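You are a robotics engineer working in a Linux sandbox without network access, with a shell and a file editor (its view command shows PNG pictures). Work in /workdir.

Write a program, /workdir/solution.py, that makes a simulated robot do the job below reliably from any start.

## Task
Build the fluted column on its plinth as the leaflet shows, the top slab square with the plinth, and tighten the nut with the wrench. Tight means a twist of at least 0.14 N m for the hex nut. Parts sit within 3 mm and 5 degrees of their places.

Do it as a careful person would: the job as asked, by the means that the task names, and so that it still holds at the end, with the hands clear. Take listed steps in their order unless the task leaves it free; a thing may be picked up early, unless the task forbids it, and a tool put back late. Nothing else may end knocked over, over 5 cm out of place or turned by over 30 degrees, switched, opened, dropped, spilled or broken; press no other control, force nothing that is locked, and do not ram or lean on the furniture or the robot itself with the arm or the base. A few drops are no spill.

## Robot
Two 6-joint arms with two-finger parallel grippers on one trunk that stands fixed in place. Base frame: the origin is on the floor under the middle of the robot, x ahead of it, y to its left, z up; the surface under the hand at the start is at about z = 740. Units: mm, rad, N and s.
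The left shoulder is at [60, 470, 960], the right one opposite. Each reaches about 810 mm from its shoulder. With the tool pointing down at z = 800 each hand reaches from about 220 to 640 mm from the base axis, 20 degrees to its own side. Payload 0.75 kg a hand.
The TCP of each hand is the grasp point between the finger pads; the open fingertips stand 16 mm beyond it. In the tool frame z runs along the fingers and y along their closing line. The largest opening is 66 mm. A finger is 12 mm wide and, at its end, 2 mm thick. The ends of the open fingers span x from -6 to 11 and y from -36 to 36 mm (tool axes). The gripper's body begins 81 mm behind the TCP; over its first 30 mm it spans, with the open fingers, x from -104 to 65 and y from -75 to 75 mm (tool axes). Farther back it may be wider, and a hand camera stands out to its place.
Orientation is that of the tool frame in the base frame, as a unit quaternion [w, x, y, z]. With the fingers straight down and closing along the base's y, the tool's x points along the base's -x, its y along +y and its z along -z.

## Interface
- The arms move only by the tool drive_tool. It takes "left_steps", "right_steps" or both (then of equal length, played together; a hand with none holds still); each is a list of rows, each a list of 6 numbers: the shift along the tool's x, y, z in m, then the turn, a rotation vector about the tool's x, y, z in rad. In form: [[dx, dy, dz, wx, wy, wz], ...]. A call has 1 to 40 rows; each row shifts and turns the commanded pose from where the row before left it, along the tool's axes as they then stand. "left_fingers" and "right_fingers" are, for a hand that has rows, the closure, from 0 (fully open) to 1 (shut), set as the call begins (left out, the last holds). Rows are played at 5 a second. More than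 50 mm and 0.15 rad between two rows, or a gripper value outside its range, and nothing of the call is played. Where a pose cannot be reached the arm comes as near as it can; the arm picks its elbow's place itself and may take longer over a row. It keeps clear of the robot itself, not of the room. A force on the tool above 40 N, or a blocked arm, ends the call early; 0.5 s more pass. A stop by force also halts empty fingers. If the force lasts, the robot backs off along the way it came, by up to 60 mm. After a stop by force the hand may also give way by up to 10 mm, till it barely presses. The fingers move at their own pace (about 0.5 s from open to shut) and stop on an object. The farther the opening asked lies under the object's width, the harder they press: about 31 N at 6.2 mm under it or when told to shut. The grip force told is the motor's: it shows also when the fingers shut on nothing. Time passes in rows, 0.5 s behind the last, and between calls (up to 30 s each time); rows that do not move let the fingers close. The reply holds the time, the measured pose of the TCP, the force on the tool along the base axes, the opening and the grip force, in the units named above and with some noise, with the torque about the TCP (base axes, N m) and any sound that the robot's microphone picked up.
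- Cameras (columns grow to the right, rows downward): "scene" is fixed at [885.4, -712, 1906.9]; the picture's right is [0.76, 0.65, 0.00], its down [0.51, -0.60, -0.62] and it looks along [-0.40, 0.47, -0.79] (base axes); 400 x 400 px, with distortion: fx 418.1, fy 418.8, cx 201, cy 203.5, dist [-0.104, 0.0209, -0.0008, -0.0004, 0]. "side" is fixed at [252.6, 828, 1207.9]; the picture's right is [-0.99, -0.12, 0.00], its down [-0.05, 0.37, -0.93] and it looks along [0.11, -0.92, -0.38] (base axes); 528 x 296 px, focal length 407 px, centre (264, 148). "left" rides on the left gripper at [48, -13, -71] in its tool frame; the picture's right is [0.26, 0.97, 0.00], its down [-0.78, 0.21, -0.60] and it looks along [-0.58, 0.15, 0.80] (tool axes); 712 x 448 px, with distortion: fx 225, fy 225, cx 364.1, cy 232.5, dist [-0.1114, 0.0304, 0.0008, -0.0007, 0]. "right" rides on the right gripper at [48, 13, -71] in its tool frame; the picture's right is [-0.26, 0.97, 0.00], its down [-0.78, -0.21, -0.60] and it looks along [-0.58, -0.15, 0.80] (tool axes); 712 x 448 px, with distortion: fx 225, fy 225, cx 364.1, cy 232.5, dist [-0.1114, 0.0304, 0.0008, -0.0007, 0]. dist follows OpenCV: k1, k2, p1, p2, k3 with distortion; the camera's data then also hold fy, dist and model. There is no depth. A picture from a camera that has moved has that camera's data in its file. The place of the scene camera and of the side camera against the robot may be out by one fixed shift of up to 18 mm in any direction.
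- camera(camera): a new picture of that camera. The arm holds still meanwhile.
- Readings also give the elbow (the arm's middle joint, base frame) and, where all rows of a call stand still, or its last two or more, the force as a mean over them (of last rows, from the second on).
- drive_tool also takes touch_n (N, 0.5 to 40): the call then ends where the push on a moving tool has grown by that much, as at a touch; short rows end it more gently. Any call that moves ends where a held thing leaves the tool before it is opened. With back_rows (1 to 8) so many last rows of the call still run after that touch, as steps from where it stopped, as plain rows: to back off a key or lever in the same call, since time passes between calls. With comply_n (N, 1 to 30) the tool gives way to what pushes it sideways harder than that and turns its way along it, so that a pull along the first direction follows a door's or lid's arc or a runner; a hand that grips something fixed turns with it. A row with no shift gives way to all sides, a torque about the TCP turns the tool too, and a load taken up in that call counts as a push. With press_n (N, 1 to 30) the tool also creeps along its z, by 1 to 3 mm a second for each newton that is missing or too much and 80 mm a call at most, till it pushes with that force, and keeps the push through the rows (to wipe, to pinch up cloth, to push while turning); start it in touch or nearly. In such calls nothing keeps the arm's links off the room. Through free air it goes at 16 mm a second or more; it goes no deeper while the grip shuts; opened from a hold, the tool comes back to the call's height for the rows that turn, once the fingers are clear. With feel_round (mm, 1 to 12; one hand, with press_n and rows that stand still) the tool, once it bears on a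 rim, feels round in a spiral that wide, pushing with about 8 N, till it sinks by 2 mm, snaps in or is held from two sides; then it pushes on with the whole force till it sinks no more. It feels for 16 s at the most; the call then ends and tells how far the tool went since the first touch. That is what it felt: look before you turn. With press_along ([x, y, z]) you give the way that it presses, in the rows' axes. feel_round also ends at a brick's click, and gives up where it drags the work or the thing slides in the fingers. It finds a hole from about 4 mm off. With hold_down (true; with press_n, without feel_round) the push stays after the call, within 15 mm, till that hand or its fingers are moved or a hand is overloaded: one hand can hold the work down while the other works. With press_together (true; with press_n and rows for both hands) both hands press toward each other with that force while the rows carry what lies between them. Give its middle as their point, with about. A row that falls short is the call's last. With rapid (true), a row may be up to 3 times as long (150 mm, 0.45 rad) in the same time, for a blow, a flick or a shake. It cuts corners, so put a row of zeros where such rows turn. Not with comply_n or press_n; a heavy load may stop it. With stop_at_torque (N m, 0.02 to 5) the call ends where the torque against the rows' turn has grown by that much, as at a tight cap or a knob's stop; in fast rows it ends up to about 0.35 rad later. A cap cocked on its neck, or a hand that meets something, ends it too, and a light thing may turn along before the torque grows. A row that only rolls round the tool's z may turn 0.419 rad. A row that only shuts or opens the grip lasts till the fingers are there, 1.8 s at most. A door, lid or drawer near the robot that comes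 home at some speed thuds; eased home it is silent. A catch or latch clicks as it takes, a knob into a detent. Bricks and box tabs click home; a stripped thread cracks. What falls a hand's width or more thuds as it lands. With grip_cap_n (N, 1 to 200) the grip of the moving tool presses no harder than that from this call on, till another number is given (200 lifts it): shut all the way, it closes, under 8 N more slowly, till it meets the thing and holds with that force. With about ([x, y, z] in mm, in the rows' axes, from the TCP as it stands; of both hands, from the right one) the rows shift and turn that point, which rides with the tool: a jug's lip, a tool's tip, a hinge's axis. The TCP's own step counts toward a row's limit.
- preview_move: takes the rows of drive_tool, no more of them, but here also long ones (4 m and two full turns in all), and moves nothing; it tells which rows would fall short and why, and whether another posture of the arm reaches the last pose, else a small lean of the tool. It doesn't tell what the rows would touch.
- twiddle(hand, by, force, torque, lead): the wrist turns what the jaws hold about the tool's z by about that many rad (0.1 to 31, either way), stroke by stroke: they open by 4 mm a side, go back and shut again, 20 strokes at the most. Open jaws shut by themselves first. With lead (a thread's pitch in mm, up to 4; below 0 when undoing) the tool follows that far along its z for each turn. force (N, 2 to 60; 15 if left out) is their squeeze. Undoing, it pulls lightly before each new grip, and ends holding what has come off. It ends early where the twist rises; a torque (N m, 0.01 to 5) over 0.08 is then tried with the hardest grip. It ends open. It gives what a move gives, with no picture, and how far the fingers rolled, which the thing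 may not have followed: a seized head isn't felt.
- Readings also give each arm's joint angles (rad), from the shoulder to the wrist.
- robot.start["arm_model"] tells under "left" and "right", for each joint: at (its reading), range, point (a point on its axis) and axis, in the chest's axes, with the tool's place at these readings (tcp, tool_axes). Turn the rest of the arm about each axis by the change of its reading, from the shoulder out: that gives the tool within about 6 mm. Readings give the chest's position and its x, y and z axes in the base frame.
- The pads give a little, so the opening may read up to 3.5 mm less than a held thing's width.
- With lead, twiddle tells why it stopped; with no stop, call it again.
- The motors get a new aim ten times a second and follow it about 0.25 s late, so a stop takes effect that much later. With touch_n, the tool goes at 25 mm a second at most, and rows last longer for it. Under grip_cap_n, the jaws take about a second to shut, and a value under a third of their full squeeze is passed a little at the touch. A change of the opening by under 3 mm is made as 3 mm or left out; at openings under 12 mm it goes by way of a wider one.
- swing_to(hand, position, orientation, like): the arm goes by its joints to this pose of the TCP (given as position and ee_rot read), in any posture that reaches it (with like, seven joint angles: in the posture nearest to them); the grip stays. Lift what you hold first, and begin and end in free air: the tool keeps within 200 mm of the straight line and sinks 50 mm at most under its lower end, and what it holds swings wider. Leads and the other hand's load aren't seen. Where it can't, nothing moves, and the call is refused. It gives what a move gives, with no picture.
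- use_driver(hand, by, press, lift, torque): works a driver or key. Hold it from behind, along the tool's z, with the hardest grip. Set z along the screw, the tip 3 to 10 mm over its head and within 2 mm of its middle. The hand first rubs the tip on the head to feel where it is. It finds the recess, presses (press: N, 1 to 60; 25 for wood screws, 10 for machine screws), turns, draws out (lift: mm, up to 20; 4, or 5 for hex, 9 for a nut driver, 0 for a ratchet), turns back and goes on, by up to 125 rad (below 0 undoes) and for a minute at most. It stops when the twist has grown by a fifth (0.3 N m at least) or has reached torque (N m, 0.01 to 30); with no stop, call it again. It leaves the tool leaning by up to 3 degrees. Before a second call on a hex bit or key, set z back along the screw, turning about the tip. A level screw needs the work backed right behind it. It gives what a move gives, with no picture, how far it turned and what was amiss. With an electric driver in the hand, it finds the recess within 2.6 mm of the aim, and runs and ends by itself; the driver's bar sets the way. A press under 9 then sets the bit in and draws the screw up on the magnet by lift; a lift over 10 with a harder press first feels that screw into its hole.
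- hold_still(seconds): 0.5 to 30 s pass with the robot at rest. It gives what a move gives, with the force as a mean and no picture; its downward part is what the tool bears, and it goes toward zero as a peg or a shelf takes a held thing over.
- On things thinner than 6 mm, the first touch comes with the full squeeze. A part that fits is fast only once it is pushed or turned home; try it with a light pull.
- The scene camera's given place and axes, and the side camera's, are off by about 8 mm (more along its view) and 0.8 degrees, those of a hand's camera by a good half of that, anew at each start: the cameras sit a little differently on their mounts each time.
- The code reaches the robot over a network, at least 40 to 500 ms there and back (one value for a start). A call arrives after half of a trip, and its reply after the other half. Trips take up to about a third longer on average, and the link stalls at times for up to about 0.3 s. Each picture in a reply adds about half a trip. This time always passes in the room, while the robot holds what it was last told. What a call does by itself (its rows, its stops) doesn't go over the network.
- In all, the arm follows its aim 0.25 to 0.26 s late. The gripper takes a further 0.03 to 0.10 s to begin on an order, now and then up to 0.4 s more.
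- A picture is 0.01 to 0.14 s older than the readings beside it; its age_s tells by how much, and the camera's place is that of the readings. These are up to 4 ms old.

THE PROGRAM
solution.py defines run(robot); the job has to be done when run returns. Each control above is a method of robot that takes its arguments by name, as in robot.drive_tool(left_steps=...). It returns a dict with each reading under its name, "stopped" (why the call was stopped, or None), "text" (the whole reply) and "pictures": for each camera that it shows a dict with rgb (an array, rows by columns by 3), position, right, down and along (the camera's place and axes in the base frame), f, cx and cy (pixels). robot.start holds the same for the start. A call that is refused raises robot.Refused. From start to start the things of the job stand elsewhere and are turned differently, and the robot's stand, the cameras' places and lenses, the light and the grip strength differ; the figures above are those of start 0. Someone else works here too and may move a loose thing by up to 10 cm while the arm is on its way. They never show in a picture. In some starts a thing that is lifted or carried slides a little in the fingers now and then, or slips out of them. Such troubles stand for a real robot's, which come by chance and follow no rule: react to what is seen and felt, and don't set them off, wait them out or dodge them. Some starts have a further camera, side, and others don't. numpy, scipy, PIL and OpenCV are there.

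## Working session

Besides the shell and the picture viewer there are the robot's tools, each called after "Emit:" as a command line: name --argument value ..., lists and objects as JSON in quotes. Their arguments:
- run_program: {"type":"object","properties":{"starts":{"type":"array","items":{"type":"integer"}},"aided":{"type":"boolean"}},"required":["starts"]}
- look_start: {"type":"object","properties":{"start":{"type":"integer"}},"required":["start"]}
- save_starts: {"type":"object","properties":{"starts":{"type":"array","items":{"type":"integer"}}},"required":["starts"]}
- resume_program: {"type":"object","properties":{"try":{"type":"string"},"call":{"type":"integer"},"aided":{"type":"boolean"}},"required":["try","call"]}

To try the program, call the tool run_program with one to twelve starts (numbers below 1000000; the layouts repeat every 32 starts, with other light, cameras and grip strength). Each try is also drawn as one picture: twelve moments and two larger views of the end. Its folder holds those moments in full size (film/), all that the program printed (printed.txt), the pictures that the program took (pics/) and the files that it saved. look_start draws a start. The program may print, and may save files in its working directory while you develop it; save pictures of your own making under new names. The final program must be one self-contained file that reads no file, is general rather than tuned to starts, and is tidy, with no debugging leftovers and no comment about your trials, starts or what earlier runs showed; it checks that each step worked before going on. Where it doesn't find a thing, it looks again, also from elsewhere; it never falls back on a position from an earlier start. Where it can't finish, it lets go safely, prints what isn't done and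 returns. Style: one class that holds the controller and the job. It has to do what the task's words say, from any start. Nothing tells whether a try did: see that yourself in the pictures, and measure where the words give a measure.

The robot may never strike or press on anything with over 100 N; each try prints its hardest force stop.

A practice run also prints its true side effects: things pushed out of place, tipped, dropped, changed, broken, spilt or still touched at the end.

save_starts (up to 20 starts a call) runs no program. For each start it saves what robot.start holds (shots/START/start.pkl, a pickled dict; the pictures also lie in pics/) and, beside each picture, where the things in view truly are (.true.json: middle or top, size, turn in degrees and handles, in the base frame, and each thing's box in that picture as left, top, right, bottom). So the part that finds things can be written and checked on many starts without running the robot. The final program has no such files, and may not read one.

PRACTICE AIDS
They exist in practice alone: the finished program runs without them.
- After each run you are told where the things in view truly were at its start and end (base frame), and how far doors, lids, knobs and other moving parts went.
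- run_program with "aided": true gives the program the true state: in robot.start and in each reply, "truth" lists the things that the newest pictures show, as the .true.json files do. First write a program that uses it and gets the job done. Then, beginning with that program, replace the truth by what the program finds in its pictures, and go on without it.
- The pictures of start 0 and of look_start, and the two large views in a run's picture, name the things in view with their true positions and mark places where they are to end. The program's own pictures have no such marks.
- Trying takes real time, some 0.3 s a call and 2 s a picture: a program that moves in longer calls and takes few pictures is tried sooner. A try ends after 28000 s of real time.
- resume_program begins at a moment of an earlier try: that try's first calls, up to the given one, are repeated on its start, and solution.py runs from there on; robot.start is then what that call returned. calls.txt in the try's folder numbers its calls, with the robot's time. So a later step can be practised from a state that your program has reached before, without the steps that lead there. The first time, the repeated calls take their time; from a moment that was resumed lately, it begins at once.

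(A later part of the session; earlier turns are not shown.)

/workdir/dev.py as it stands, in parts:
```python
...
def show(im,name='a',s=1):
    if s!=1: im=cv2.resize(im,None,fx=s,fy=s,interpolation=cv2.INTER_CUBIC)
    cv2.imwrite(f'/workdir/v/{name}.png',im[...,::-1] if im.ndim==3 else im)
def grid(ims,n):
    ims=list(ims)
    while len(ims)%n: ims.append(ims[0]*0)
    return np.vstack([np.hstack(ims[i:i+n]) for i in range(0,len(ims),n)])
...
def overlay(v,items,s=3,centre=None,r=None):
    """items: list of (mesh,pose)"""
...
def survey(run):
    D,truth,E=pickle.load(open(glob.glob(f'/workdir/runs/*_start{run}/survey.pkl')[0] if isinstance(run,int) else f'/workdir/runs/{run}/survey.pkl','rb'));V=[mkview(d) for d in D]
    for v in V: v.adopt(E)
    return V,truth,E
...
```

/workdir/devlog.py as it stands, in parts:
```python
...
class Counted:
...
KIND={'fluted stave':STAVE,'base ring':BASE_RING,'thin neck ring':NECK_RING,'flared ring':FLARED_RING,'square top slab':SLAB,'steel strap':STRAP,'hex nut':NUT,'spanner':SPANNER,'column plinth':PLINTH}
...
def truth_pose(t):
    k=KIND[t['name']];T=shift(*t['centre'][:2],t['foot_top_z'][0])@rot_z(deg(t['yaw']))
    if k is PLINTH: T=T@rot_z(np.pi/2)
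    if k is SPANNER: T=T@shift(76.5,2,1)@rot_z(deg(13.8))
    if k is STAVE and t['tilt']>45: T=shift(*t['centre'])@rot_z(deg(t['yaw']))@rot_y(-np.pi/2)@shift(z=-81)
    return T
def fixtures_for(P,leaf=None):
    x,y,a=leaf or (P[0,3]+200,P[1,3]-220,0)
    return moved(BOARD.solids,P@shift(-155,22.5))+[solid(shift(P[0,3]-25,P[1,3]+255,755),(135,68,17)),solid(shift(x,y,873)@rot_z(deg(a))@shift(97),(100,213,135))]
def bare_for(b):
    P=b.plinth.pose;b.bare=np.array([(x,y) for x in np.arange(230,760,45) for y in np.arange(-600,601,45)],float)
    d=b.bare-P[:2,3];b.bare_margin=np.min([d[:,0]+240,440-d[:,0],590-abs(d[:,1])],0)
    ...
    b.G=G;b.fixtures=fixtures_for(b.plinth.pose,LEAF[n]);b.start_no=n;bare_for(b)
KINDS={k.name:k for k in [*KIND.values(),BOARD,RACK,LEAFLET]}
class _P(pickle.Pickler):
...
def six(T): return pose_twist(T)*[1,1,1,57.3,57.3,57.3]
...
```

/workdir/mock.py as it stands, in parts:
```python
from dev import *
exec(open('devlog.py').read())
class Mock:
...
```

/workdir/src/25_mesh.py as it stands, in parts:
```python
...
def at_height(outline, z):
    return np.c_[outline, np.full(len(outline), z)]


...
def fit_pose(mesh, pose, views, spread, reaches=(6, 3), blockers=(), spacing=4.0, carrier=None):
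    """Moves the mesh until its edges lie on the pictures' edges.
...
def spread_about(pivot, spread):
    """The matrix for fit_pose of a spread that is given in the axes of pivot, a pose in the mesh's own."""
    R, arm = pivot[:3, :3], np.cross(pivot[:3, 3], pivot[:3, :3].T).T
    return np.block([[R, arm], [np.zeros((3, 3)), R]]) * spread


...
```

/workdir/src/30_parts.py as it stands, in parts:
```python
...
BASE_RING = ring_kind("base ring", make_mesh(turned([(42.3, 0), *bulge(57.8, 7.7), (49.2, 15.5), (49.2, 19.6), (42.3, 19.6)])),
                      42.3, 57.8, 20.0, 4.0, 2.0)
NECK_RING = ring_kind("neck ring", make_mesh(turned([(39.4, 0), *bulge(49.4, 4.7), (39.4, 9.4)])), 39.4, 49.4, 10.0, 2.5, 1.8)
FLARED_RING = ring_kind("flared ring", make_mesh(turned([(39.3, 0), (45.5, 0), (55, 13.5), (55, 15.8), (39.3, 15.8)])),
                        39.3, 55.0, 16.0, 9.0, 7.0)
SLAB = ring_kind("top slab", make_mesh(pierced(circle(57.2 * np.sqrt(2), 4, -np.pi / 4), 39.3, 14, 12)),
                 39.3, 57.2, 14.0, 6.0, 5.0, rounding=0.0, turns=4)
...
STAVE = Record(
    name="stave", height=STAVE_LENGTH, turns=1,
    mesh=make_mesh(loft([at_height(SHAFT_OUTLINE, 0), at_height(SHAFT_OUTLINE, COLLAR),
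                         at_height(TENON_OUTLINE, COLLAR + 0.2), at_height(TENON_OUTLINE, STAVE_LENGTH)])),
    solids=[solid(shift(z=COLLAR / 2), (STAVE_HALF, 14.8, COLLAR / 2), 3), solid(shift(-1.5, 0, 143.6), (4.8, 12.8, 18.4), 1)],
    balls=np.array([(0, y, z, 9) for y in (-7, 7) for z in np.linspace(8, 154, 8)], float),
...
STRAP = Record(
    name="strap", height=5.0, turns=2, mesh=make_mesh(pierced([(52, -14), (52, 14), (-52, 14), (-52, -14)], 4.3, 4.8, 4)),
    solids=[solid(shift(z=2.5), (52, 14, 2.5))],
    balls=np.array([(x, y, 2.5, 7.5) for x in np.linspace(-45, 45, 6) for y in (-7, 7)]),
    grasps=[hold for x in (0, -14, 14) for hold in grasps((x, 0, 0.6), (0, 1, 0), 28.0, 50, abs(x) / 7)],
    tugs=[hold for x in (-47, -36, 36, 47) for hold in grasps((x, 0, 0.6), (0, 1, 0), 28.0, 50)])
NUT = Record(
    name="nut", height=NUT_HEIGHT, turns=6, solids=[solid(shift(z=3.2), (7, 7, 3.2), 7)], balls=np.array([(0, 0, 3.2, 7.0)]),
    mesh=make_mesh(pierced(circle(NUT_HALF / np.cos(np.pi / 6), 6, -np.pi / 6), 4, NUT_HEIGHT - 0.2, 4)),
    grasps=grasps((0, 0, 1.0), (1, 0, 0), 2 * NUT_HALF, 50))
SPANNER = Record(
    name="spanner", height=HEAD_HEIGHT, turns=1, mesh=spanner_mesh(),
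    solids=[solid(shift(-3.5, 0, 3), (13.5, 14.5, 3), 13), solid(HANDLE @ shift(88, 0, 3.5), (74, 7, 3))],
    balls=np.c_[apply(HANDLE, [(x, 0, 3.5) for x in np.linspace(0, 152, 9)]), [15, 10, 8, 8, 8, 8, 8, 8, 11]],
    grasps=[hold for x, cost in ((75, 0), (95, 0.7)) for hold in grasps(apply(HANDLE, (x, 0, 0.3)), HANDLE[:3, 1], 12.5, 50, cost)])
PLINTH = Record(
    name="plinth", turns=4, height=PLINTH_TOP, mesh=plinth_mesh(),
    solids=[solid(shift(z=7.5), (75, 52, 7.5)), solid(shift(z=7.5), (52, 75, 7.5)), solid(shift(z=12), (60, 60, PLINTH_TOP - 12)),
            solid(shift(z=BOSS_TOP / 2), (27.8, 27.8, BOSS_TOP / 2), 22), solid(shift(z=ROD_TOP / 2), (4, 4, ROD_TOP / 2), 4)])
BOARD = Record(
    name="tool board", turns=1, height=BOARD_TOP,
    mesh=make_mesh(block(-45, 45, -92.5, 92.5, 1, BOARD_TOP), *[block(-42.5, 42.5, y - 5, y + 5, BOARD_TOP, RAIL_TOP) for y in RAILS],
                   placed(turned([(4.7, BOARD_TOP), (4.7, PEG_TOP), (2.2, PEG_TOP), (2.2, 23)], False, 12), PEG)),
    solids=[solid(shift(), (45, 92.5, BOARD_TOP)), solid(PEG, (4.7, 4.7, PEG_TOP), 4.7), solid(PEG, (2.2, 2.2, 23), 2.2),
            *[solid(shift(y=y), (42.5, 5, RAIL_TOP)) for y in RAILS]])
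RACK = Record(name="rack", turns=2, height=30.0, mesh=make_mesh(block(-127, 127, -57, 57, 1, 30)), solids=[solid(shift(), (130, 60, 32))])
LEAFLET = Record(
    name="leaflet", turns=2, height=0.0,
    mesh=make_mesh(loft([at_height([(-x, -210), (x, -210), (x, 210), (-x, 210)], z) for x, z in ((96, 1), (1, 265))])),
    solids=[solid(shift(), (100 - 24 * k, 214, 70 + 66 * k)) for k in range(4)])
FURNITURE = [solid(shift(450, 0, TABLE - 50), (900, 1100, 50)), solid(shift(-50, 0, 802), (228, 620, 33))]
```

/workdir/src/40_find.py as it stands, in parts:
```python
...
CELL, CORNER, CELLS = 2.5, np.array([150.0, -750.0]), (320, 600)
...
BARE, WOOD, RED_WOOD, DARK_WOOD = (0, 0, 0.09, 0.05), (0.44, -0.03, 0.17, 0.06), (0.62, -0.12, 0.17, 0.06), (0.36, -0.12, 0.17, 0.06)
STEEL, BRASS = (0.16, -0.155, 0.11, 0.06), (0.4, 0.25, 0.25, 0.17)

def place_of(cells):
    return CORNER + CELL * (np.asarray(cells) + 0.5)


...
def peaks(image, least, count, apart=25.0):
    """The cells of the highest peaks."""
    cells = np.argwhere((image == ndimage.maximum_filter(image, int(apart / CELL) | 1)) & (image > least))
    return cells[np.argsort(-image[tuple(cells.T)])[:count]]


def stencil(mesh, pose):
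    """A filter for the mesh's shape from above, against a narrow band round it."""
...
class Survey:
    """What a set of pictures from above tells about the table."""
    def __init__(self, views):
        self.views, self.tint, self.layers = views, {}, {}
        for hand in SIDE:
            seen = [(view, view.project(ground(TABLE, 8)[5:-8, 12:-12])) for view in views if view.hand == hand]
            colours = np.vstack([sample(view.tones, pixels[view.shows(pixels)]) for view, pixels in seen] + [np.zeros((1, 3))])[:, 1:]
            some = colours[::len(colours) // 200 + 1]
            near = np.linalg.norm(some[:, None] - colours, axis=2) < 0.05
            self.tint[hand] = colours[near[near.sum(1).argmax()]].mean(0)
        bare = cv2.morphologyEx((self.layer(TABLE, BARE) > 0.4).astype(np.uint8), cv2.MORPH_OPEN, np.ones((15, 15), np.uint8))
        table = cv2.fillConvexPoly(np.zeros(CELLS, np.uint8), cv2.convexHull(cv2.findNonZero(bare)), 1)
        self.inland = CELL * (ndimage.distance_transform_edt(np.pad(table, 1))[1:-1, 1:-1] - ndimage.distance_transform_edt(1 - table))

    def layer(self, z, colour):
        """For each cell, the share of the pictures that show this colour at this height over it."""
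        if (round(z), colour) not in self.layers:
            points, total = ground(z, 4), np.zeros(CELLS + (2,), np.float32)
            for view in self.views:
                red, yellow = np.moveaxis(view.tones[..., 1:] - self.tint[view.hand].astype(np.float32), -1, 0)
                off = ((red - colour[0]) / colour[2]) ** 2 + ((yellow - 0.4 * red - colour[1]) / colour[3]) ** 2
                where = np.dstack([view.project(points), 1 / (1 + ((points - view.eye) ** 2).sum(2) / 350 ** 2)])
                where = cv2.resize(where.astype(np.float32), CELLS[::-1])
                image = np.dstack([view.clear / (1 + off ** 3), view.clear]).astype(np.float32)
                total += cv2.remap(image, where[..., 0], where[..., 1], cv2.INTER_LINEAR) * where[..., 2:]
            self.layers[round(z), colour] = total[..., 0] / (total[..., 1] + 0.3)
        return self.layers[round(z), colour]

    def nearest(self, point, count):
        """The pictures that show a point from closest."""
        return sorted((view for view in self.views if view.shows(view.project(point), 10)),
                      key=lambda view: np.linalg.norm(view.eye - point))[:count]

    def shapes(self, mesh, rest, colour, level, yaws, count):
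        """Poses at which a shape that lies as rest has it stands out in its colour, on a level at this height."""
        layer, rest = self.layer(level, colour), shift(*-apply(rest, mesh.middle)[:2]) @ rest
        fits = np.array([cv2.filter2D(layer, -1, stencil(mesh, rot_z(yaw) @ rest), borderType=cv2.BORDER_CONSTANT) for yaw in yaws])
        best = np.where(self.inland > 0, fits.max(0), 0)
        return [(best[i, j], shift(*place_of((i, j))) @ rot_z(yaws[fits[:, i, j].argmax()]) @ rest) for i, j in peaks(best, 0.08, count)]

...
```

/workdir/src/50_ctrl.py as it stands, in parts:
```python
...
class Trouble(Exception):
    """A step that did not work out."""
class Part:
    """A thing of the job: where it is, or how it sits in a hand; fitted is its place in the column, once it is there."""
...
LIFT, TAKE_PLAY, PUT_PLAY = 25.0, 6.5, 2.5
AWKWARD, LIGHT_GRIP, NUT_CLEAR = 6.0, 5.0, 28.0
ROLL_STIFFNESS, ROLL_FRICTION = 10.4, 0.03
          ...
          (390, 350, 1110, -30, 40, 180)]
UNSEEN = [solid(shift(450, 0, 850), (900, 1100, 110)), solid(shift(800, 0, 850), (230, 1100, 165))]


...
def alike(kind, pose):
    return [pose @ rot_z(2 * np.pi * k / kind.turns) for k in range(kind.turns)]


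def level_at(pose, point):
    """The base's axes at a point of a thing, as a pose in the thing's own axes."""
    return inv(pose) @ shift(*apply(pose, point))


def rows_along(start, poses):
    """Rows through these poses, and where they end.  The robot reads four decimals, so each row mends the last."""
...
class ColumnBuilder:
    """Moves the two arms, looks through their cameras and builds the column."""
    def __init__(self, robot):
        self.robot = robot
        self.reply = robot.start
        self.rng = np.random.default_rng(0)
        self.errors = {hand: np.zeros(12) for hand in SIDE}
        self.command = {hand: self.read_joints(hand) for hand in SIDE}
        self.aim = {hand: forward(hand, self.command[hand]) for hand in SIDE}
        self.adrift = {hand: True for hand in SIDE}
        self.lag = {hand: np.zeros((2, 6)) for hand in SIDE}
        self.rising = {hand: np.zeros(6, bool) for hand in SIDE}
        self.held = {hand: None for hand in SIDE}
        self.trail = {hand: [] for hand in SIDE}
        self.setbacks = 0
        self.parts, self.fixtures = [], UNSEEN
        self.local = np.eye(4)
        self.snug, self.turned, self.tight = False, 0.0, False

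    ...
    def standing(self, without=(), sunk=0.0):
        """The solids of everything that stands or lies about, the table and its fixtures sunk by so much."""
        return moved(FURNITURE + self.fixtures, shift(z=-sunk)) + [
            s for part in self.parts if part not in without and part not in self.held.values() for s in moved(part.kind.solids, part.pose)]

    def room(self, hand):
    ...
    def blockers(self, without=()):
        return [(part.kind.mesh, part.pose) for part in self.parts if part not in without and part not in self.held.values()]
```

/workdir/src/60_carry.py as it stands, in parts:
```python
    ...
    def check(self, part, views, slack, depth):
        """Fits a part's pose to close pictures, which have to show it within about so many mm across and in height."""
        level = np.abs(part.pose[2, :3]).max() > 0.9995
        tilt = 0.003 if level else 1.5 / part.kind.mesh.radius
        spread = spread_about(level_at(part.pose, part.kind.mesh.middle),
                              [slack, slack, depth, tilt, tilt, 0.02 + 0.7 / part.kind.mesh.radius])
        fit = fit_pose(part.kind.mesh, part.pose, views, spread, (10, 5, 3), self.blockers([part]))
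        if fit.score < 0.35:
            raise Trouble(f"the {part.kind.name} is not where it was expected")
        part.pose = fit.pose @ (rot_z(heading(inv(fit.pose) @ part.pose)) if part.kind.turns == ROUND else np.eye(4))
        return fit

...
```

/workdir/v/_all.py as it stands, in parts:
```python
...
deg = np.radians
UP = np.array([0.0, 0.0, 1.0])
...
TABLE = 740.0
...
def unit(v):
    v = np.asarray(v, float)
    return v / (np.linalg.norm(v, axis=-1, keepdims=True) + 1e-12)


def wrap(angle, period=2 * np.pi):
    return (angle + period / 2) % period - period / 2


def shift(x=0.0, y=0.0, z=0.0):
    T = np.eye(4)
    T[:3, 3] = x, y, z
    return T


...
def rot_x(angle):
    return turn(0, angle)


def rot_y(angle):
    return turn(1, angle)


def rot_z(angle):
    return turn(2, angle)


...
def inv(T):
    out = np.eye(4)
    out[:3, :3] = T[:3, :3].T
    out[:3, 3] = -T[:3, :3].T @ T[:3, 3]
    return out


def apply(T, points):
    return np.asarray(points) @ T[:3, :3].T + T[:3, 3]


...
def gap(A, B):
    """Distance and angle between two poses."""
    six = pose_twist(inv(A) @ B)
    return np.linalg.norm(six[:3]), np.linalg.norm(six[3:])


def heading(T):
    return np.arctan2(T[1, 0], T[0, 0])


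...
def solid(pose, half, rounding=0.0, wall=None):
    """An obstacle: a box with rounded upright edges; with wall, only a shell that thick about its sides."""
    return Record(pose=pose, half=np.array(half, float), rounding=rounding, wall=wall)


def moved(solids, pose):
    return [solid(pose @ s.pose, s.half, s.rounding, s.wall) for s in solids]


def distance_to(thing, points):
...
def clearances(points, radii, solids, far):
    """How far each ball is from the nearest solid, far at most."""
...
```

View /workdir/v/a.png

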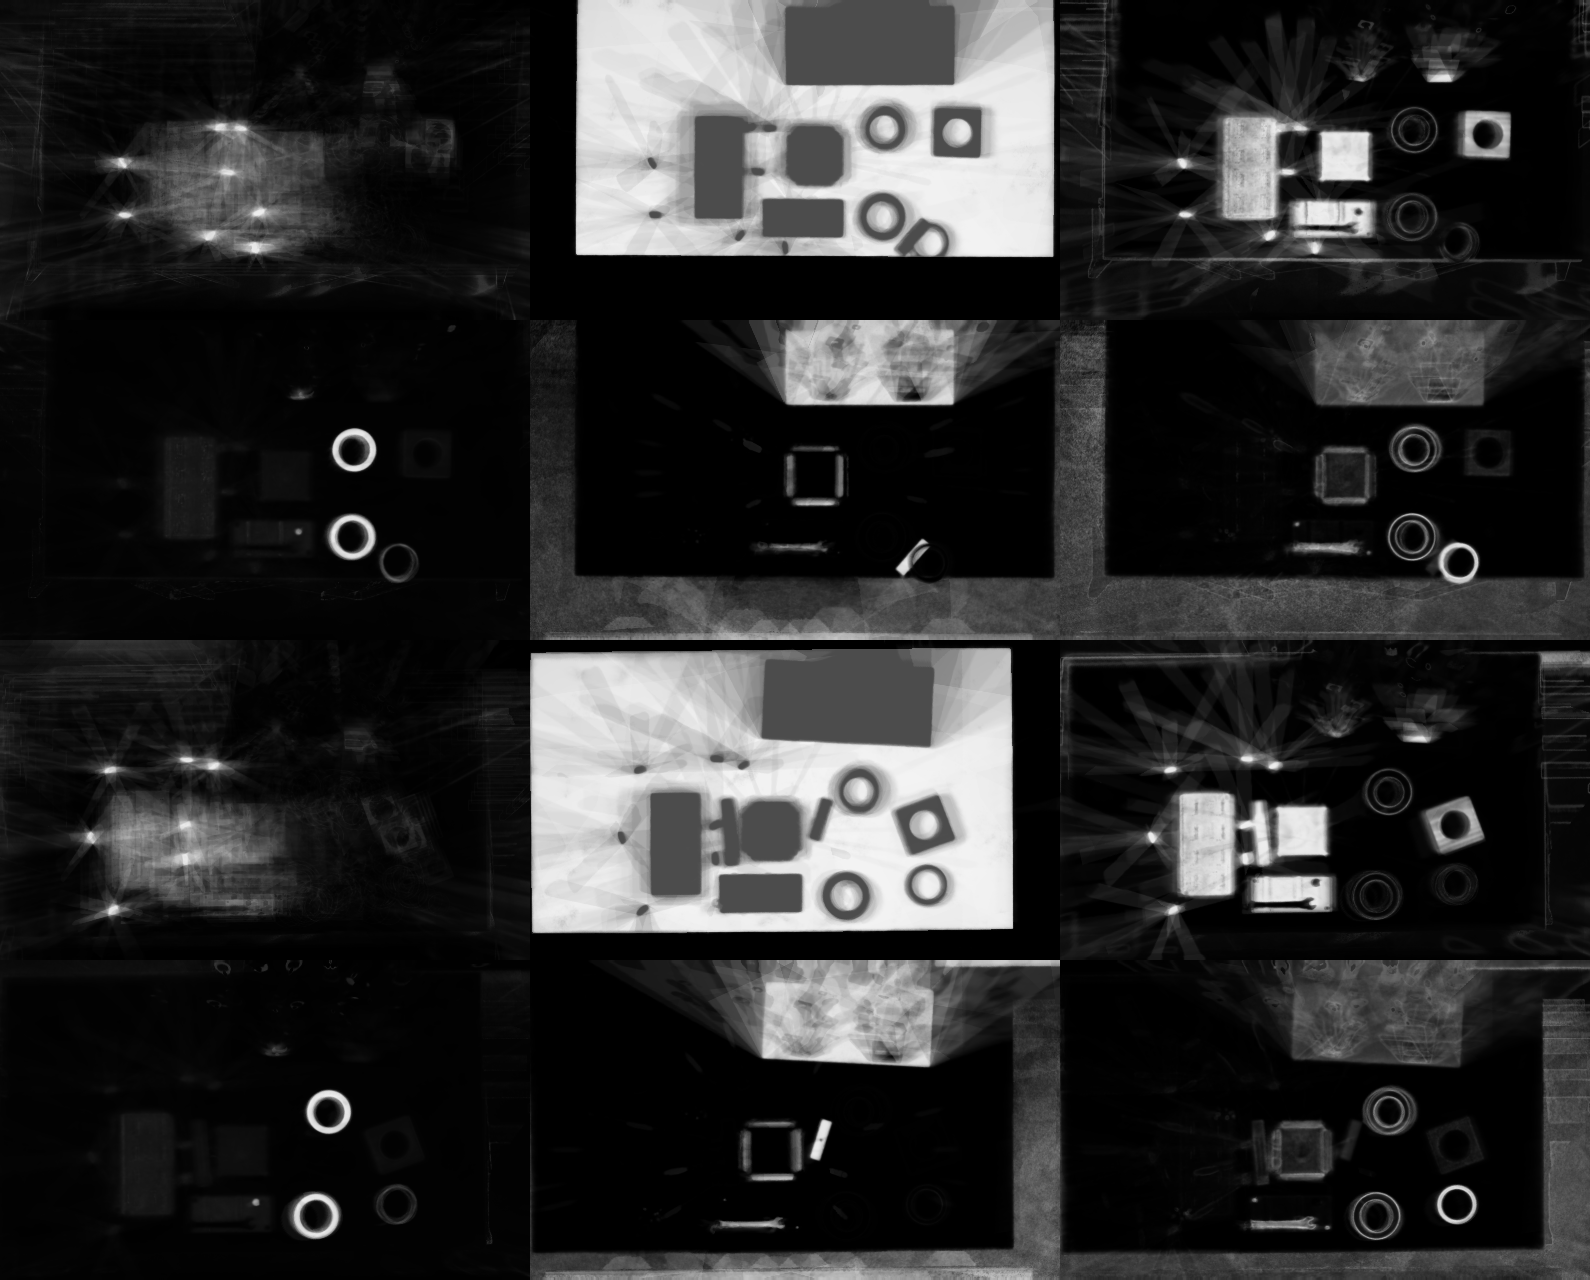

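```bash
cd /workdir && python3 - <<'E'
s=open('src/25_mesh.py').read()
s+='''

def fit_on_level(mesh, pose, views, across, up, tilt, yaw, reaches, blockers=(), spacing=4.0):
    """fit_pose with a spread in level axes about the mesh's middle."""
    pivot = inv(pose) @ shift(*apply(pose, mesh.middle))
    return fit_pose(mesh, pose, views, spread_about(pivot, [across, across, up, tilt, tilt, yaw]), reaches, blockers, spacing)


def levelled(mesh, pose, floor):
    """The nearest pose at which one of the mesh's axes is upright and its origin's level, or else its lowest point, is on the floor."""
    axis = np.abs(pose[2, :3]).argmax()
    T, lean = pose.copy(), np.cross(pose[:3, axis] * np.sign(pose[2, axis]), UP)
    T[:3, :3] = Rotation.from_rotvec(unit(lean) * np.arcsin(np.linalg.norm(lean))).as_matrix() @ pose[:3, :3]
    T[:3, 3] += apply(pose, mesh.middle) - apply(T, mesh.middle)
    return shift(z=floor - min(apply(T, mesh.points)[:, 2].min(), T[2, 3])) @ T


def is_level(pose):
    return np.abs(pose[2, :3]).max() > 0.9997
'''
open('src/25_mesh.py','w').write(s)
s=open('src/40_find.py').read()
s=s.replace('''        if (round(z), colour) not in self.layers:''','''        if colour is COVERED:
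            return np.clip(1 - self.layer(z, BARE) / 0.12, 0, 1) * (self.inland > 0)
        if (round(z), colour) not in self.layers:''')
s=s.replace("STEEL, BRASS = (0.16, -0.155, 0.11, 0.06), (0.4, 0.25, 0.25, 0.17)","STEEL, BRASS, COVERED = (0.16, -0.155, 0.11, 0.06), (0.4, 0.25, 0.25, 0.17), None")
s=s[:s.index('    def shapes(self')]+'''    def shapes(self, kind, level, count):
        """Poses at which a kind's shape from above stands out in its colour, lying on this level."""
        colour, step, _ = LOOKS[kind.name]
        rest = levelled(kind.mesh, rot_y(-np.pi / 2) if kind is STAVE else np.eye(4), level)
        rest = shift(*-apply(rest, kind.mesh.middle)[:2]) @ rest
        layer = self.layer(level if colour is COVERED else level + 0.8 * (12 if kind is STAVE else kind.height), colour) * self.open
        yaws = deg(np.arange(0, 360 / max(kind.turns, 2), step))
        fits = np.array([cv2.filter2D(layer, -1, stencil(kind.mesh, rot_z(yaw) @ rest), borderType=cv2.BORDER_CONSTANT) for yaw in yaws])
        best = fits.max(0)
        return [shift(*place_of((i, j))) @ rot_z(yaws[fits[:, i, j].argmax()]) @ rest
                for i, j in peaks(best, max(0.08, 0.55 * best.max()), count, max(25, kind.mesh.radius / 2))]

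    def posts(self, level):
        """Poses of upright staves wherever something of wood stands on this level, turned as its footprint lies."""
        wood = np.array([self.layer(level + z, WOOD) for z in (55, 85, 115, 145)])
        wood = cv2.GaussianBlur(((wood.mean(0) + wood.min(0)) / 2) ** 2, (0, 0), 1.8) * self.open
        return [shift(*place_of(cell), level) for cell in peaks(wood, 0.4, 12)]

    def rule_out(self, part):
        """Leaves the ground under a thing out of the search for others."""
        corners = (apply(part.pose, part.kind.mesh.points)[:, :2] - CORNER) / CELL
        cv2.fillConvexPoly(self.open, cv2.convexHull(corners[:, ::-1].astype(np.int32)), 0)


# For each kind its colour, the steps (degrees) in which it is turned in the search, and the heights that it may lie on.
LOOKS = {PLINTH.name: (WOOD, 10, [0]), LEAFLET.name: (COVERED, 4, [0]), RACK.name: (COVERED, 6, [0]), BOARD.name: (COVERED, 6, [0]),
         BASE_RING.name: (RED_WOOD, 90, [0, 20]), FLARED_RING.name: (RED_WOOD, 90, [0, 20]), NECK_RING.name: (DARK_WOOD, 90, [0, 20]),
         SLAB.name: (WOOD, 10, [0, 20]), SPANNER.name: (STEEL, 5, [15, 0]), STRAP.name: (STEEL, 8, [0, 15]),
         NUT.name: (BRASS, 90, [5, 20]), STAVE.name: (WOOD, 5, [0, 18])}
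'''
s=s.replace('''ndimage.distance_transform_edt(1 - table))
''','''ndimage.distance_transform_edt(1 - table))
        self.open = (self.inland > -40).astype(np.float32)
''')
open('src/40_find.py','w').write(s)

s=open('src/30_parts.py').read()
old=s[s.index('FURNITURE = ['):]
s=s.replace(old,'''TABLE_TOP, ROBOT_STAND = solid(shift(450, 0, -50), (900, 1100, 50)), solid(shift(-50, 0, 802), (228, 620, 33))
UNSEEN = Record(solids=[solid(shift(450, 0, 850), (900, 1100, 110)), solid(shift(800, 0, 850), (230, 1100, 165))])
''')
open('src/30_parts.py','w').write(s)
s=open('src/50_ctrl.py').read()
s=s.replace('''UNSEEN = [solid(shift(450, 0, 850), (900, 1100, 110)), solid(shift(800, 0, 850), (230, 1100, 165))]
''','')
s=s.replace('''def level_at(pose, point):
    """The base's axes at a point of a thing, as a pose in the thing's own axes."""
    return inv(pose) @ shift(*apply(pose, point))


''','')
s=s.replace("self.parts, self.fixtures = [], UNSEEN","self.parts, self.fixtures, self.table = [], [Part(UNSEEN, np.eye(4))], TABLE")
s=s.replace('''        return moved(FURNITURE + self.fixtures, shift(z=-sunk)) + [
            s for part in self.parts if part not in without and part not in self.held.values() for s in moved(part.kind.solids, part.pose)]
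''','''        return (moved([TABLE_TOP], shift(z=self.table - sunk)) + [ROBOT_STAND]
                + [s for part in self.fixtures for s in moved(part.kind.solids, shift(z=-sunk) @ part.pose)]
                + [s for part in self.resting(without) for s in moved(part.kind.solids, part.pose)])

    def resting(self, without=()):
        return [part for part in self.parts if part not in without and part.in_hand is None]
''')
s=s.replace('''        return [(part.kind.mesh, part.pose) for part in self.parts if part not in without and part not in self.held.values()]''',
'''        return [(part.kind.mesh, part.pose) for part in self.resting(without) + self.fixtures if part.kind is not UNSEEN]''')
open('src/50_ctrl.py','w').write(s)
s=open('src/60_carry.py').read()
old=s[s.index("        level = np.abs(part.pose[2, :3]).max() > 0.9995"):s.index("        if fit.score < 0.35:")]
s=s.replace(old,'''        mesh = part.kind.mesh
        fit = fit_on_level(mesh, part.pose, views, slack, depth, 0.001 if is_level(part.pose) else 1.5 / mesh.radius,
                           0.02 + 0.7 / mesh.radius, (10, 5, 3), self.blockers([part]))
''')
open('src/60_carry.py','w').write(s)
s=open('devlog.py').read()
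old=s[s.index("    return moved(BOARD.solids"):s.index("def bare_for")]
s=s.replace(old,"    return [Part(BOARD,P@shift(-155,22.5)),Part(RACK,P@shift(-32,240)),Part(LEAFLET,shift(x,y,P[2,3])@rot_z(deg(a))@shift(97))]\n")
s=s.replace("BOARD,RACK,LEAFLET]}","BOARD,RACK,LEAFLET]};KINDS['unseen']=UNSEEN;UNSEEN.name='unseen'")
open('devlog.py','w').write(s)
E
cat > src/55_stock.py <<'E'

    # ------------------------------------------------------------ taking stock

    def floors(self, kind, pose):
        """The heights of the table and of whatever lies under a thing at this pose."""
        points = apply(pose, kind.balls[:, :3])
        tops = [self.table]
        for thing in self.standing()[2:]:
            if is_level(thing.pose) and distance_to(thing, at_height(points[:, :2], thing.pose[2, 3])).min() < 0:
                tops.append(thing.pose[2, 3] + np.abs(thing.pose[2, :3]) @ thing.half)
        return np.array(tops)

    def fit_resting(self, kind, starts, views, blockers, slack=4.0):
        """The best fit from these poses: lying level on something if the pictures allow it, else as they have it."""
        mesh, tilt = kind.mesh, min(8 / kind.mesh.radius, 0.3)
        rough = max((fit_on_level(mesh, pose, views, slack, 4, tilt, 0.35, (8, 5, 3), blockers, 7.0) for pose in starts),
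                    key=lambda fit: fit.score)
        free = fit_on_level(mesh, rough.pose, views, 2, 3, tilt, 0.2, (3, 2), blockers)
        floors = self.floors(kind, free.pose)
        poses = [levelled(mesh, free.pose, floor) for floor in floors]
        pose = min(poses, key=lambda pose: gap(pose, free.pose)[0])
        flat = fit_on_level(mesh, pose, views, 2, 1.0, 0.0005, 0.2, (3, 2), blockers)
        return flat if flat.score > free.score - 0.03 else free

    def twins(self, kind, pose):
        """The poses that look much like this one from above."""
        middle = shift(*kind.mesh.middle)
        flips = [np.eye(4)] + [rot_z(np.pi)] * (kind.turns == 1)
        if kind is STAVE and abs(pose[2, 2]) < 0.7:
            flips += [rot_x(np.pi), rot_y(np.pi)]
        return [pose @ middle @ flip @ inv(middle) for flip in flips]

    def find_fixed(self, survey, kind):
        """The thing of this kind that stands on the table."""
        fits = []
        for pose in survey.shapes(kind, self.table, 3):
            views = survey.nearest(apply(pose, kind.mesh.middle), 12)
            fits += [fit_on_level(kind.mesh, twin, views, 6, 3 if kind is PLINTH else 1, 0.0005, 0.1, (10, 6, 3, 2), spacing=6.0)
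                     for twin in self.twins(kind, pose)]
        best = max(fits, key=lambda fit: fit.score, default=None)
        self.note(kind, fits)
        return Part(kind, best.pose) if best and best.score > SEEN else None

    def find_loose(self, survey, hints):
        """Adds the missing things that the pictures bear out best, from these hints: a kind and poses to start from."""
        fits = []
        for kind, starts in hints:
            views = survey.nearest(apply(starts[0], kind.mesh.middle), 9)
            fit = self.fit_resting(kind, starts, views, [])
            twins = [self.fit_resting(kind, [pose], views, self.blockers()) for pose in self.twins(kind, fit.pose)]
            fits.append((kind, max(twins, key=lambda fit: fit.score)))
            self.note(kind, twins)
        for kind, fit in sorted(fits, key=lambda pair: -pair[1].score):
            taken = clearances(apply(fit.pose, kind.balls[:, :3]), 0.0, self.standing()[2:], 1) < -1.5
            if self.missing(kind) and fit.score > SEEN and taken.mean() < 0.25:
                self.parts.append(Part(kind, fit.pose))

    def missing(self, kind):
        return (8 if kind is STAVE else 1) - sum(part.kind is kind for part in self.parts)

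    def note(self, *a):
        pass

    def find_workplace(self, survey):
        plinth = self.find_fixed(survey, PLINTH)
        if not plinth:
            raise Trouble("the plinth is not to be seen")
        plinth.pose = plinth.fitted = min(alike(PLINTH, plinth.pose), key=lambda pose: abs(heading(pose)))
        self.table, fixtures = plinth.pose[2, 3], []
        survey.rule_out(plinth)
        for kind in LEAFLET, RACK, BOARD:
            fixtures += filter(None, [self.find_fixed(survey, kind)])
            if kind is LEAFLET and fixtures:
                survey.rule_out(fixtures[0])
        self.plinth, self.parts, self.fixtures = plinth, [plinth], fixtures

    def find_parts(self, survey):
        if self.missing(STAVE):
            self.find_loose(survey, [(STAVE, [pose @ rot_z(yaw) for yaw in deg([0, 45, 90, 135])]) for pose in survey.posts(self.table)])
        for kinds in [BASE_RING, FLARED_RING, NECK_RING, SLAB], [SPANNER], [STRAP], [STAVE], [NUT]:
            for level in range(2):
                self.find_loose(survey, [(kind, self.twins(kind, pose)) for kind in kinds if self.missing(kind)
                                         for pose in survey.shapes(kind, self.table + LOOKS[kind.name][2][level], 2 + self.missing(kind))])
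E
sed -i 's/^AWKWARD, LIGHT_GRIP, NUT_CLEAR/SEEN = 0.35\nAWKWARD, LIGHT_GRIP, NUT_CLEAR/' src/50_ctrl.py
cat > t51.py <<'E'
exec(open('mock.py').read().split('_fit=fit_pose')[0])
def stock(n,verbose=False):
    V,truth,E=survey(n);t0=time.process_time();S=Survey(V);b=ColumnBuilder(Counted(Mock([])));notes=[]
    b.note=lambda k,fits:notes.append((k,fits))
    b.find_workplace(S);b.find_parts(S)
    T=[t for t in truth if t['name']=='column plinth'][0];G=b.G=b.plinth.pose@inv(truth_pose(T));print('== start',n,'cpu %.0f'%(time.process_time()-t0),'missing',[k.name for k in KIND.values() if b.missing(k)],'plinth',b.plinth.pose[:3,3],'%.1f'%np.degrees(heading(b.plinth.pose)))
    for p in b.fixtures: print('  ',p.kind.name,six(inv(b.plinth.pose)@p.pose).round(1)[[0,1,2,5]],[round(f.score,2) for k,F in notes if k is p.kind for f in F])
    for p in b.parts[1:]:
        c=apply(inv(G)@p.pose,p.kind.mesh.middle);L=[t for t in truth if KIND.get(t['name']) is p.kind]
        sc=[sorted([round(float(f.score),2) for f in F])[::-1] for k,F in notes if any(f.pose is p.pose for f in F)]
        if not L: print('   %-11s'%p.kind.name,'no truth',c,sc);continue
        t=min(L,key=lambda t:np.linalg.norm(t['centre']-c));d=c-t['centre'];dy=np.degrees(wrap(heading(inv(G@truth_pose(t))@p.pose),2*np.pi/p.kind.turns)) if p.kind.turns<16 else 0;tl=np.degrees(np.arccos(np.clip(p.pose[2,2],-1,1)))
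        bad=np.linalg.norm(d)>3 or abs(dy)>5 or abs(tl-t['tilt'])>2.5
        if bad or verbose: print('  %s%-11s'%('!' if bad else ' ',p.kind.name),d.round(1),'yaw %.0f tilt %.0f/%d'%(dy,tl,t['tilt']),sc)
    used=[p.pose for p in b.parts];rej={}
    for k,F in notes:
        f=max(F,key=lambda f:f.score)
        if k in(BOARD,RACK,LEAFLET): continue
        if not any(np.linalg.norm(apply(p.pose,k.mesh.middle)-apply(f.pose,k.mesh.middle))<8 for p in b.parts if p.kind is k): rej.setdefault(k.name,[]).append(round(float(f.score),2))
    print('   rejected',rej);return b,V,S
if __name__=='__main__':
    for n in sys.argv[1:]: stock(int(n),os.environ.get('V'))
E
(V=1 timeout 500 python3 t51.py 0 4 51 63 > o1.txt 2>&1 & timeout 500 python3 t51.py 38 39 45 52 > o2.txt 2>&1; wait); cat o1.txt o2.txt
```

```text
== start 0 cpu 12 missing [] plinth [413.98  -7.05 739.39] 0.3
   rack [-31.3 240.4  -3.8   0.1] [np.float64(0.45), np.float64(0.48), np.float64(0.32)]
   tool board [-154.9   23.2   -0.9    0.2] [np.float64(0.47), np.float64(0.37), np.float64(0.22), np.float64(0.19), np.float64(0.27), np.float64(0.27)]
   stave       [0.  0.2 1. ] yaw 1 tilt 0/0 [[0.66, 0.52]]
   stave       [-0.2 -0.1  0.6] yaw 1 tilt 0/0 [[0.63, 0.46]]
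   stave       [ 0.3 -0.4  0.4] yaw 1 tilt 0/0 [[0.6, 0.5]]
   stave       [0.5 0.3 0.3] yaw -1 tilt 0/0 [[0.59, 0.5]]
   stave       [-0.2 -0.2  0.7] yaw -2 tilt 0/0 [[0.59, 0.43]]
   stave       [-0.3  0.7  0.6] yaw -0 tilt 0/0 [[0.58, 0.48]]
   stave       [-0.3  0.1  0.8] yaw 0 tilt 0/0 [[0.58, 0.44]]
   stave       [ 0.1 -0.1  0.5] yaw 1 tilt 0/0 [[0.56, 0.52]]
   flared ring [0.1 0.5 0.2] yaw 0 tilt 0/0 [[0.85]]
   top slab    [1.  0.6 0.4] yaw -0 tilt 0/0 [[0.8]]
   neck ring   [ 0.3 -0.3  0.2] yaw 0 tilt 0/0 [[0.77]]
   base ring   [ 0.1 -0.2  0.6] yaw 0 tilt 0/0 [[0.69]]
  !spanner     [-69.4 -49.3 -14.5] yaw -179 tilt 0/2 [[0.43, 0.41]]
   strap       [0.3 0.2 1. ] yaw -0 tilt 0/0 [[0.77]]
  !nut         [ 0.6  0.6 -1. ] yaw -17 tilt 0/0 [[0.57]]
   rejected {'base ring': [0.4], 'flared ring': [0.44], 'spanner': [0.41, 0.34], 'strap': [0.51, 0.49]}
== start 4 cpu 12 missing ['spanner'] plinth [558.71 -63.02 737.77] -0.2
   leaflet [ 275.6 -136.     0.7    0.2] [np.float64(0.39)]
   rack [-29.  241.4  -1.1   0.1] [np.float64(0.5), np.float64(0.19), np.float64(0.19)]
   tool board [-155.2   22.7    0.7   -0. ] [np.float64(0.58), np.float64(0.4), np.float64(0.27), np.float64(0.27), np.float64(0.25), np.float64(0.25)]
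   stave       [-0.  -0.7  0.5] yaw 1 tilt 0/0 [[0.63, 0.49]]
   stave       [ 0.7 -1.6  0.1] yaw 1 tilt 0/0 [[0.62, 0.56]]
   stave       [ 0.2 -0.7  0.5] yaw -1 tilt 0/0 [[0.59, 0.51]]
   stave       [ 0.7 -1.1  0.8] yaw -3 tilt 0/0 [[0.59, 0.47]]
   stave       [-0.2 -0.1  0.1] yaw 1 tilt 0/0 [[0.57, 0.45]]
   stave       [1.1 0.2 0.9] yaw -2 tilt 0/0 [[0.56, 0.51]]
   stave       [0.8 0.6 0.3] yaw 0 tilt 0/0 [[0.54, 0.49]]
   stave       [-0.1  0.2  0. ] yaw -2 tilt 0/0 [[0.5, 0.48]]
   flared ring [-0.1  0.4  0.1] yaw 0 tilt 0/0 [[0.82]]
   top slab    [-0.2  1.7  0. ] yaw -0 tilt 0/0 [[0.78]]
   neck ring   [0.4 0.4 1.1] yaw 0 tilt 3/4 [[0.7]]
   base ring   [0.4 1.1 1.6] yaw 0 tilt 0/0 [[0.62]]
   strap       [0.3 1.4 1.5] yaw -0 tilt 0/0 [[0.73]]
  !nut         [-0.4 -0.3  0.4] yaw 18 tilt 0/0 [[0.61]]
   rejected {'base ring': [0.41], 'flared ring': [0.46], 'top slab': [0.58], 'spanner': [0.0, 0.0, 0.67, 0.0, 0.0, 0.21], 'strap': [0.0, 0.01]}
== start 51 cpu 14 missing [] plinth [513.9   -7.32 743.23] 0.5
   rack [-29.  241.5  -3.8   0.8] [np.float64(0.46), np.float64(0.25), np.float64(0.25)]
   tool board [-155.3   22.8   -1.1    0.3] [np.float64(0.54), np.float64(0.35), np.float64(0.25), np.float64(0.25), np.float64(0.26), np.float64(0.26)]
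   stave       [-0.7  0.2 -1.8] yaw -0 tilt 0/0 [[0.69, 0.52]]
   stave       [0.2 0.6 0.6] yaw -1 tilt 0/0 [[0.64, 0.48]]
   stave       [0.  1.2 0.4] yaw -1 tilt 0/0 [[0.63, 0.49]]
   stave       [-0.7 -0.1 -1.1] yaw 0 tilt 0/0 [[0.61, 0.46]]
   stave       [-0.3  1.   0.8] yaw 0 tilt 0/0 [[0.6, 0.54]]
   stave       [ 0.1  0.1 -0.2] yaw 2 tilt 0/0 [[0.57, 0.47]]
   stave       [ 0.7 -0.5  0.6] yaw -1 tilt 0/0 [[0.57, 0.51]]
   flared ring [ 0.8 -0.6  1. ] yaw 0 tilt 0/0 [[0.85]]
   top slab    [ 1.3 -0.9 -0.3] yaw 0 tilt 0/0 [[0.8]]
   neck ring   [ 1.4 -2.  -1.1] yaw 0 tilt 0/0 [[0.79]]
   base ring   [ 0.3 -0.9 -0.2] yaw 0 tilt 0/0 [[0.7]]
   spanner     [-1.9  0.  -0.1] yaw -1 tilt 0/2 [[0.66, 0.54]]
   strap       [0.1 0.4 0.6] yaw -1 tilt 10/11 [[0.79]]
   stave       [ 0.4 -0.8 -0.1] yaw -0 tilt 90/90 [[0.7, 0.62, 0.49, 0.49]]
  !nut         [ 0.8 -0.5 -2.5] yaw 23 tilt 13/0 [[0.64]]
   rejected {'base ring': [0.43], 'flared ring': [0.49], 'spanner': [0.29, 0.44], 'strap': [0.42, 0.44], 'stave': [0.37, 0.32]}
== start 63 cpu 15 missing [] plinth [471.27  44.59 742.27] 0.6
   rack [-29.9 243.9  -3.1  -0.1] [np.float64(0.49), np.float64(0.49), np.float64(0.16)]
   tool board [-155.5   21.9   -0.4    0. ] [np.float64(0.51), np.float64(0.39), np.float64(0.24), np.float64(0.25), np.float64(0.19), np.float64(0.22)]
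   stave       [0.5 1.3 0.5] yaw -0 tilt 0/0 [[0.6, 0.53]]
   stave       [ 1.   1.  -0.5] yaw -2 tilt 0/0 [[0.59, 0.45]]
   stave       [-0.4  1.3  0.6] yaw 1 tilt 0/0 [[0.59, 0.4]]
   stave       [-0.7  1.6  0.2] yaw -0 tilt 0/0 [[0.58, 0.41]]
   stave       [1.1 1.5 0.1] yaw 0 tilt 0/0 [[0.58, 0.45]]
   stave       [1.5 0.6 0.7] yaw 4 tilt 0/0 [[0.55, 0.5]]
   stave       [ 0.6 -0.1  1.2] yaw -1 tilt 0/0 [[0.51, 0.45]]
   top slab    [ 0.7 -1.4  1.2] yaw -0 tilt 0/0 [[0.78]]
   flared ring [ 0.1 -0.9  1.6] yaw 0 tilt 0/0 [[0.76]]
   neck ring   [-0.5 -1.2  0. ] yaw 0 tilt 0/0 [[0.72]]
   base ring   [-0.1 -2.2  1.1] yaw 0 tilt 0/0 [[0.63]]
   spanner     [-2.4  0.7  0.1] yaw -1 tilt 0/2 [[0.58, 0.47]]
   strap       [-0.1 -1.6  2.4] yaw -0 tilt 0/0 [[0.7]]
   stave       [ 0.5 -0.1  0.2] yaw 0 tilt 90/90 [[0.65, 0.62, 0.48, 0.46]]
  !nut         [-1.8 -1.4 -1.7] yaw 27 tilt 31/0 [[0.56]]
   rejected {'stave': [0.32, 0.61, 0.28], 'base ring': [0.4], 'flared ring': [0.47], 'top slab': [0.33, 0.51], 'spanner': [0.43, 0.38], 'strap': [0.37, 0.45]}
== start 38 cpu 12 missing [] plinth [517.12  -9.39 739.95] 0.0
   rack [-29.7 241.   -3.7   0.2] [np.float64(0.48), np.float64(0.24), np.float64(0.25)]
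   tool board [-154.9   22.6   -0.1   -0.1] [np.float64(0.59), np.float64(0.38), np.float64(0.24), np.float64(0.24), np.float64(0.24), np.float64(0.26)]
  !nut         [-0.3  0.4 -0. ] yaw 24 tilt 33/0 [[0.6]]
   rejected {'base ring': [0.39], 'flared ring': [0.44], 'top slab': [0.52], 'spanner': [0.28, 0.42], 'strap': [0.4, 0.42]}
== start 39 cpu 12 missing [] plinth [414.52  -9.37 738.39] 0.2
   leaflet [ 310.6 -145.4    0.1    4.1] [np.float64(0.36)]
   rack [-31.2 240.3  -3.    0.3] [np.float64(0.49), np.float64(0.16), np.float64(0.17)]
   tool board [-155.1   22.2    1.2   -0. ] [np.float64(0.61), np.float64(0.38), np.float64(0.25), np.float64(0.26), np.float64(0.24), np.float64(0.25)]
   spanner     no truth [ 873.5  -503.39  733.18] [[0.49, 0.43]]
  !nut         [-0.7  0.3  1.3] yaw -9 tilt 0/2 [[0.59]]
   rejected {'base ring': [0.36], 'flared ring': [0.52], 'top slab': [0.39], 'spanner': [0.41, 0.34], 'strap': [0.5, 0.62]}
== start 45 cpu 12 missing [] plinth [466.25  39.19 736.52] -0.2
   rack [-31.6 241.8  -3.2   0.3] [np.float64(0.5), np.float64(0.5), np.float64(0.16)]
   tool board [-155.    22.1    0.6    0.1] [np.float64(0.57), np.float64(0.42), np.float64(0.24), np.float64(0.23), np.float64(0.26), np.float64(0.27)]
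  !nut         [-0.9 -0.7  0.2] yaw -27 tilt 0/0 [[0.62]]
   rejected {'base ring': [0.4], 'flared ring': [0.44], 'spanner': [0.46, 0.17], 'strap': [0.54, 0.32]}
== start 52 cpu 12 missing [] plinth [ 467.22 -110.37  736.84] -0.5
   rack [-29.1 240.   -0.4  -0.2] [np.float64(0.44), np.float64(0.44), np.float64(0.44)]
   tool board [-155.1   22.3    0.8   -0.1] [np.float64(0.49), np.float64(0.37), np.float64(0.21), np.float64(0.21), np.float64(0.22), np.float64(0.22)]
  !stave       [-0.8 -0.9  1.4] yaw -9 tilt 0/0 [[0.58, 0.51]]
  !stave       [-0.2  1.1  1.7] yaw -5 tilt 0/0 [[0.53, 0.48]]
   rejected {'base ring': [0.4], 'flared ring': [0.46], 'top slab': [0.51], 'spanner': [0.38, 0.44], 'strap': [0.38, 0.37]}
```

```bash
cd /workdir && cat > t52.py <<'E'
exec(open('t51.py').read().split("if __name__")[0])
ims=[]
for n in (0,4,39):
    V,truth,E=survey(n);S=Survey(V);b=ColumnBuilder(Counted(Mock([])));b.find_workplace(S)
    L=S.shapes(LEAFLET,b.table,1)[0];R=S.shapes(RACK,b.table,1)[0];print(six(L),six(inv(b.plinth.pose)@R));S.rule_out(Part(LEAFLET,L))
    for lv in (15,0):
        for p in S.shapes(SPANNER,b.table+lv,3):
            W=S.nearest(apply(p,SPANNER.mesh.middle),9);f=b.fit_resting(SPANNER,b.twins(SPANNER,p),W,[]);print(n,lv,six(inv(b.plinth.pose)@p).round(),'%.2f'%f.score,six(inv(b.plinth.pose)@f.pose).round(1),f.count)
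    ims+=[overlay(V[k],[(LEAFLET.mesh,L),(RACK.mesh,R)],1) for k in (8,18)]
show(grid(ims,2))
E
python3 t52.py
```

```text
[ 698.75 -266.25  739.39    0.      0.    172.01] [-31.39 240.98   0.02   0.     0.01  -0.32]
0 15 [-260.   43.   15.    0.    0.  105.] 0.40 [-254.3   46.9    0.4    0.     0.   104.7] 422
0 15 [-260.   75.   15.    0.    0.  105.] 0.41 [-253.3   75.3    1.     0.     0.   104.2] 426
0 15 [-252.  -89.   15.    0.    0.  100.] 0.34 [-250.   -89.2    1.2    0.     0.   102.8] 429
0 0 [-260.   83.    0.    0.    0.  105.] 0.43 [-254.4   83.8    0.8    0.     0.   104.8] 407
0 0 [-261.  -77.    0.    0.    0.  105.] 0.37 [-247.9 -227.9    0.8   -0.     0.   -77. ] 380
0 0 [-261. -132.    0.    0.    0.  105.] 0.35 [-248.3 -282.5    1.4   -0.     0.   -77.2] 492
[461.25  58.75 737.77   0.     0.   164.01] [-28.3  241.68   0.02   0.01  -0.01   0.2 ]
4 15 [ 378. -111.   15.   -0.   -0.  105.] 0.11 [ 379.7 -111.7    0.5   -0.    -0.   105.4] 550
4 15 [377. -44.  15.  -0.  -0. 105.] 0.10 [373.  -43.4  -0.   -0.   -0.  109.5] 582
4 15 [ 168. -177.   15.   -0.   -0.  105.] 0.42 [ 190.7 -329.6   -0.5    0.    -0.   -74.8] 594
4 0 [ 378. -114.    0.   -0.   -0.  105.] 0.16 [ 381.7 -114.9   -8.5  -12.4  -12.2  105.5] 564
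4 0 [377. -19.   0.  -0.  -0. 105.] 0.09 [379.2 -17.7   0.4  -0.   -0.  103.4] 597
4 0 [-236. -215.   -0.   -0.   -0.  155.] 0.26 [-113.3 -307.5   -0.3    0.    -0.   -28. ] 637
[306.25 121.25 738.39   0.     0.   160.01] [-29.93 240.72   0.01   0.    -0.01  -0.2 ]
39 15 [-252.  -43.   15.   -0.   -0.  100.] 0.36 [-252.7  -42.4    9.5    0.1   -2.5  104.7] 405
39 15 [ 467. -418.   15.   -0.   -0.  105.] 0.08 [ 472.6 -414.9   -1.1   -0.    -0.    99.4] 579
39 15 [-261.  -90.   15.   -0.   -0.  105.] 0.33 [-247.1 -243.1    1.3    0.    -0.   -76.9] 360
39 0 [ 467. -418.    0.   -0.   -0.  105.] 0.36 [ 468.4 -572.4  -13.5  -15.5   17.8  -74.7] 530
39 0 [ 467. -455.    0.   -0.   -0.  105.] 0.35 [ 474.4 -611.6  -18.3  -11.1   15.4  -73. ] 553
39 0 [-261.  -50.   -0.   -0.   -0.  105.] 0.33 [-254.1  -51.6    1.2   -0.    -0.   105.3] 373
```

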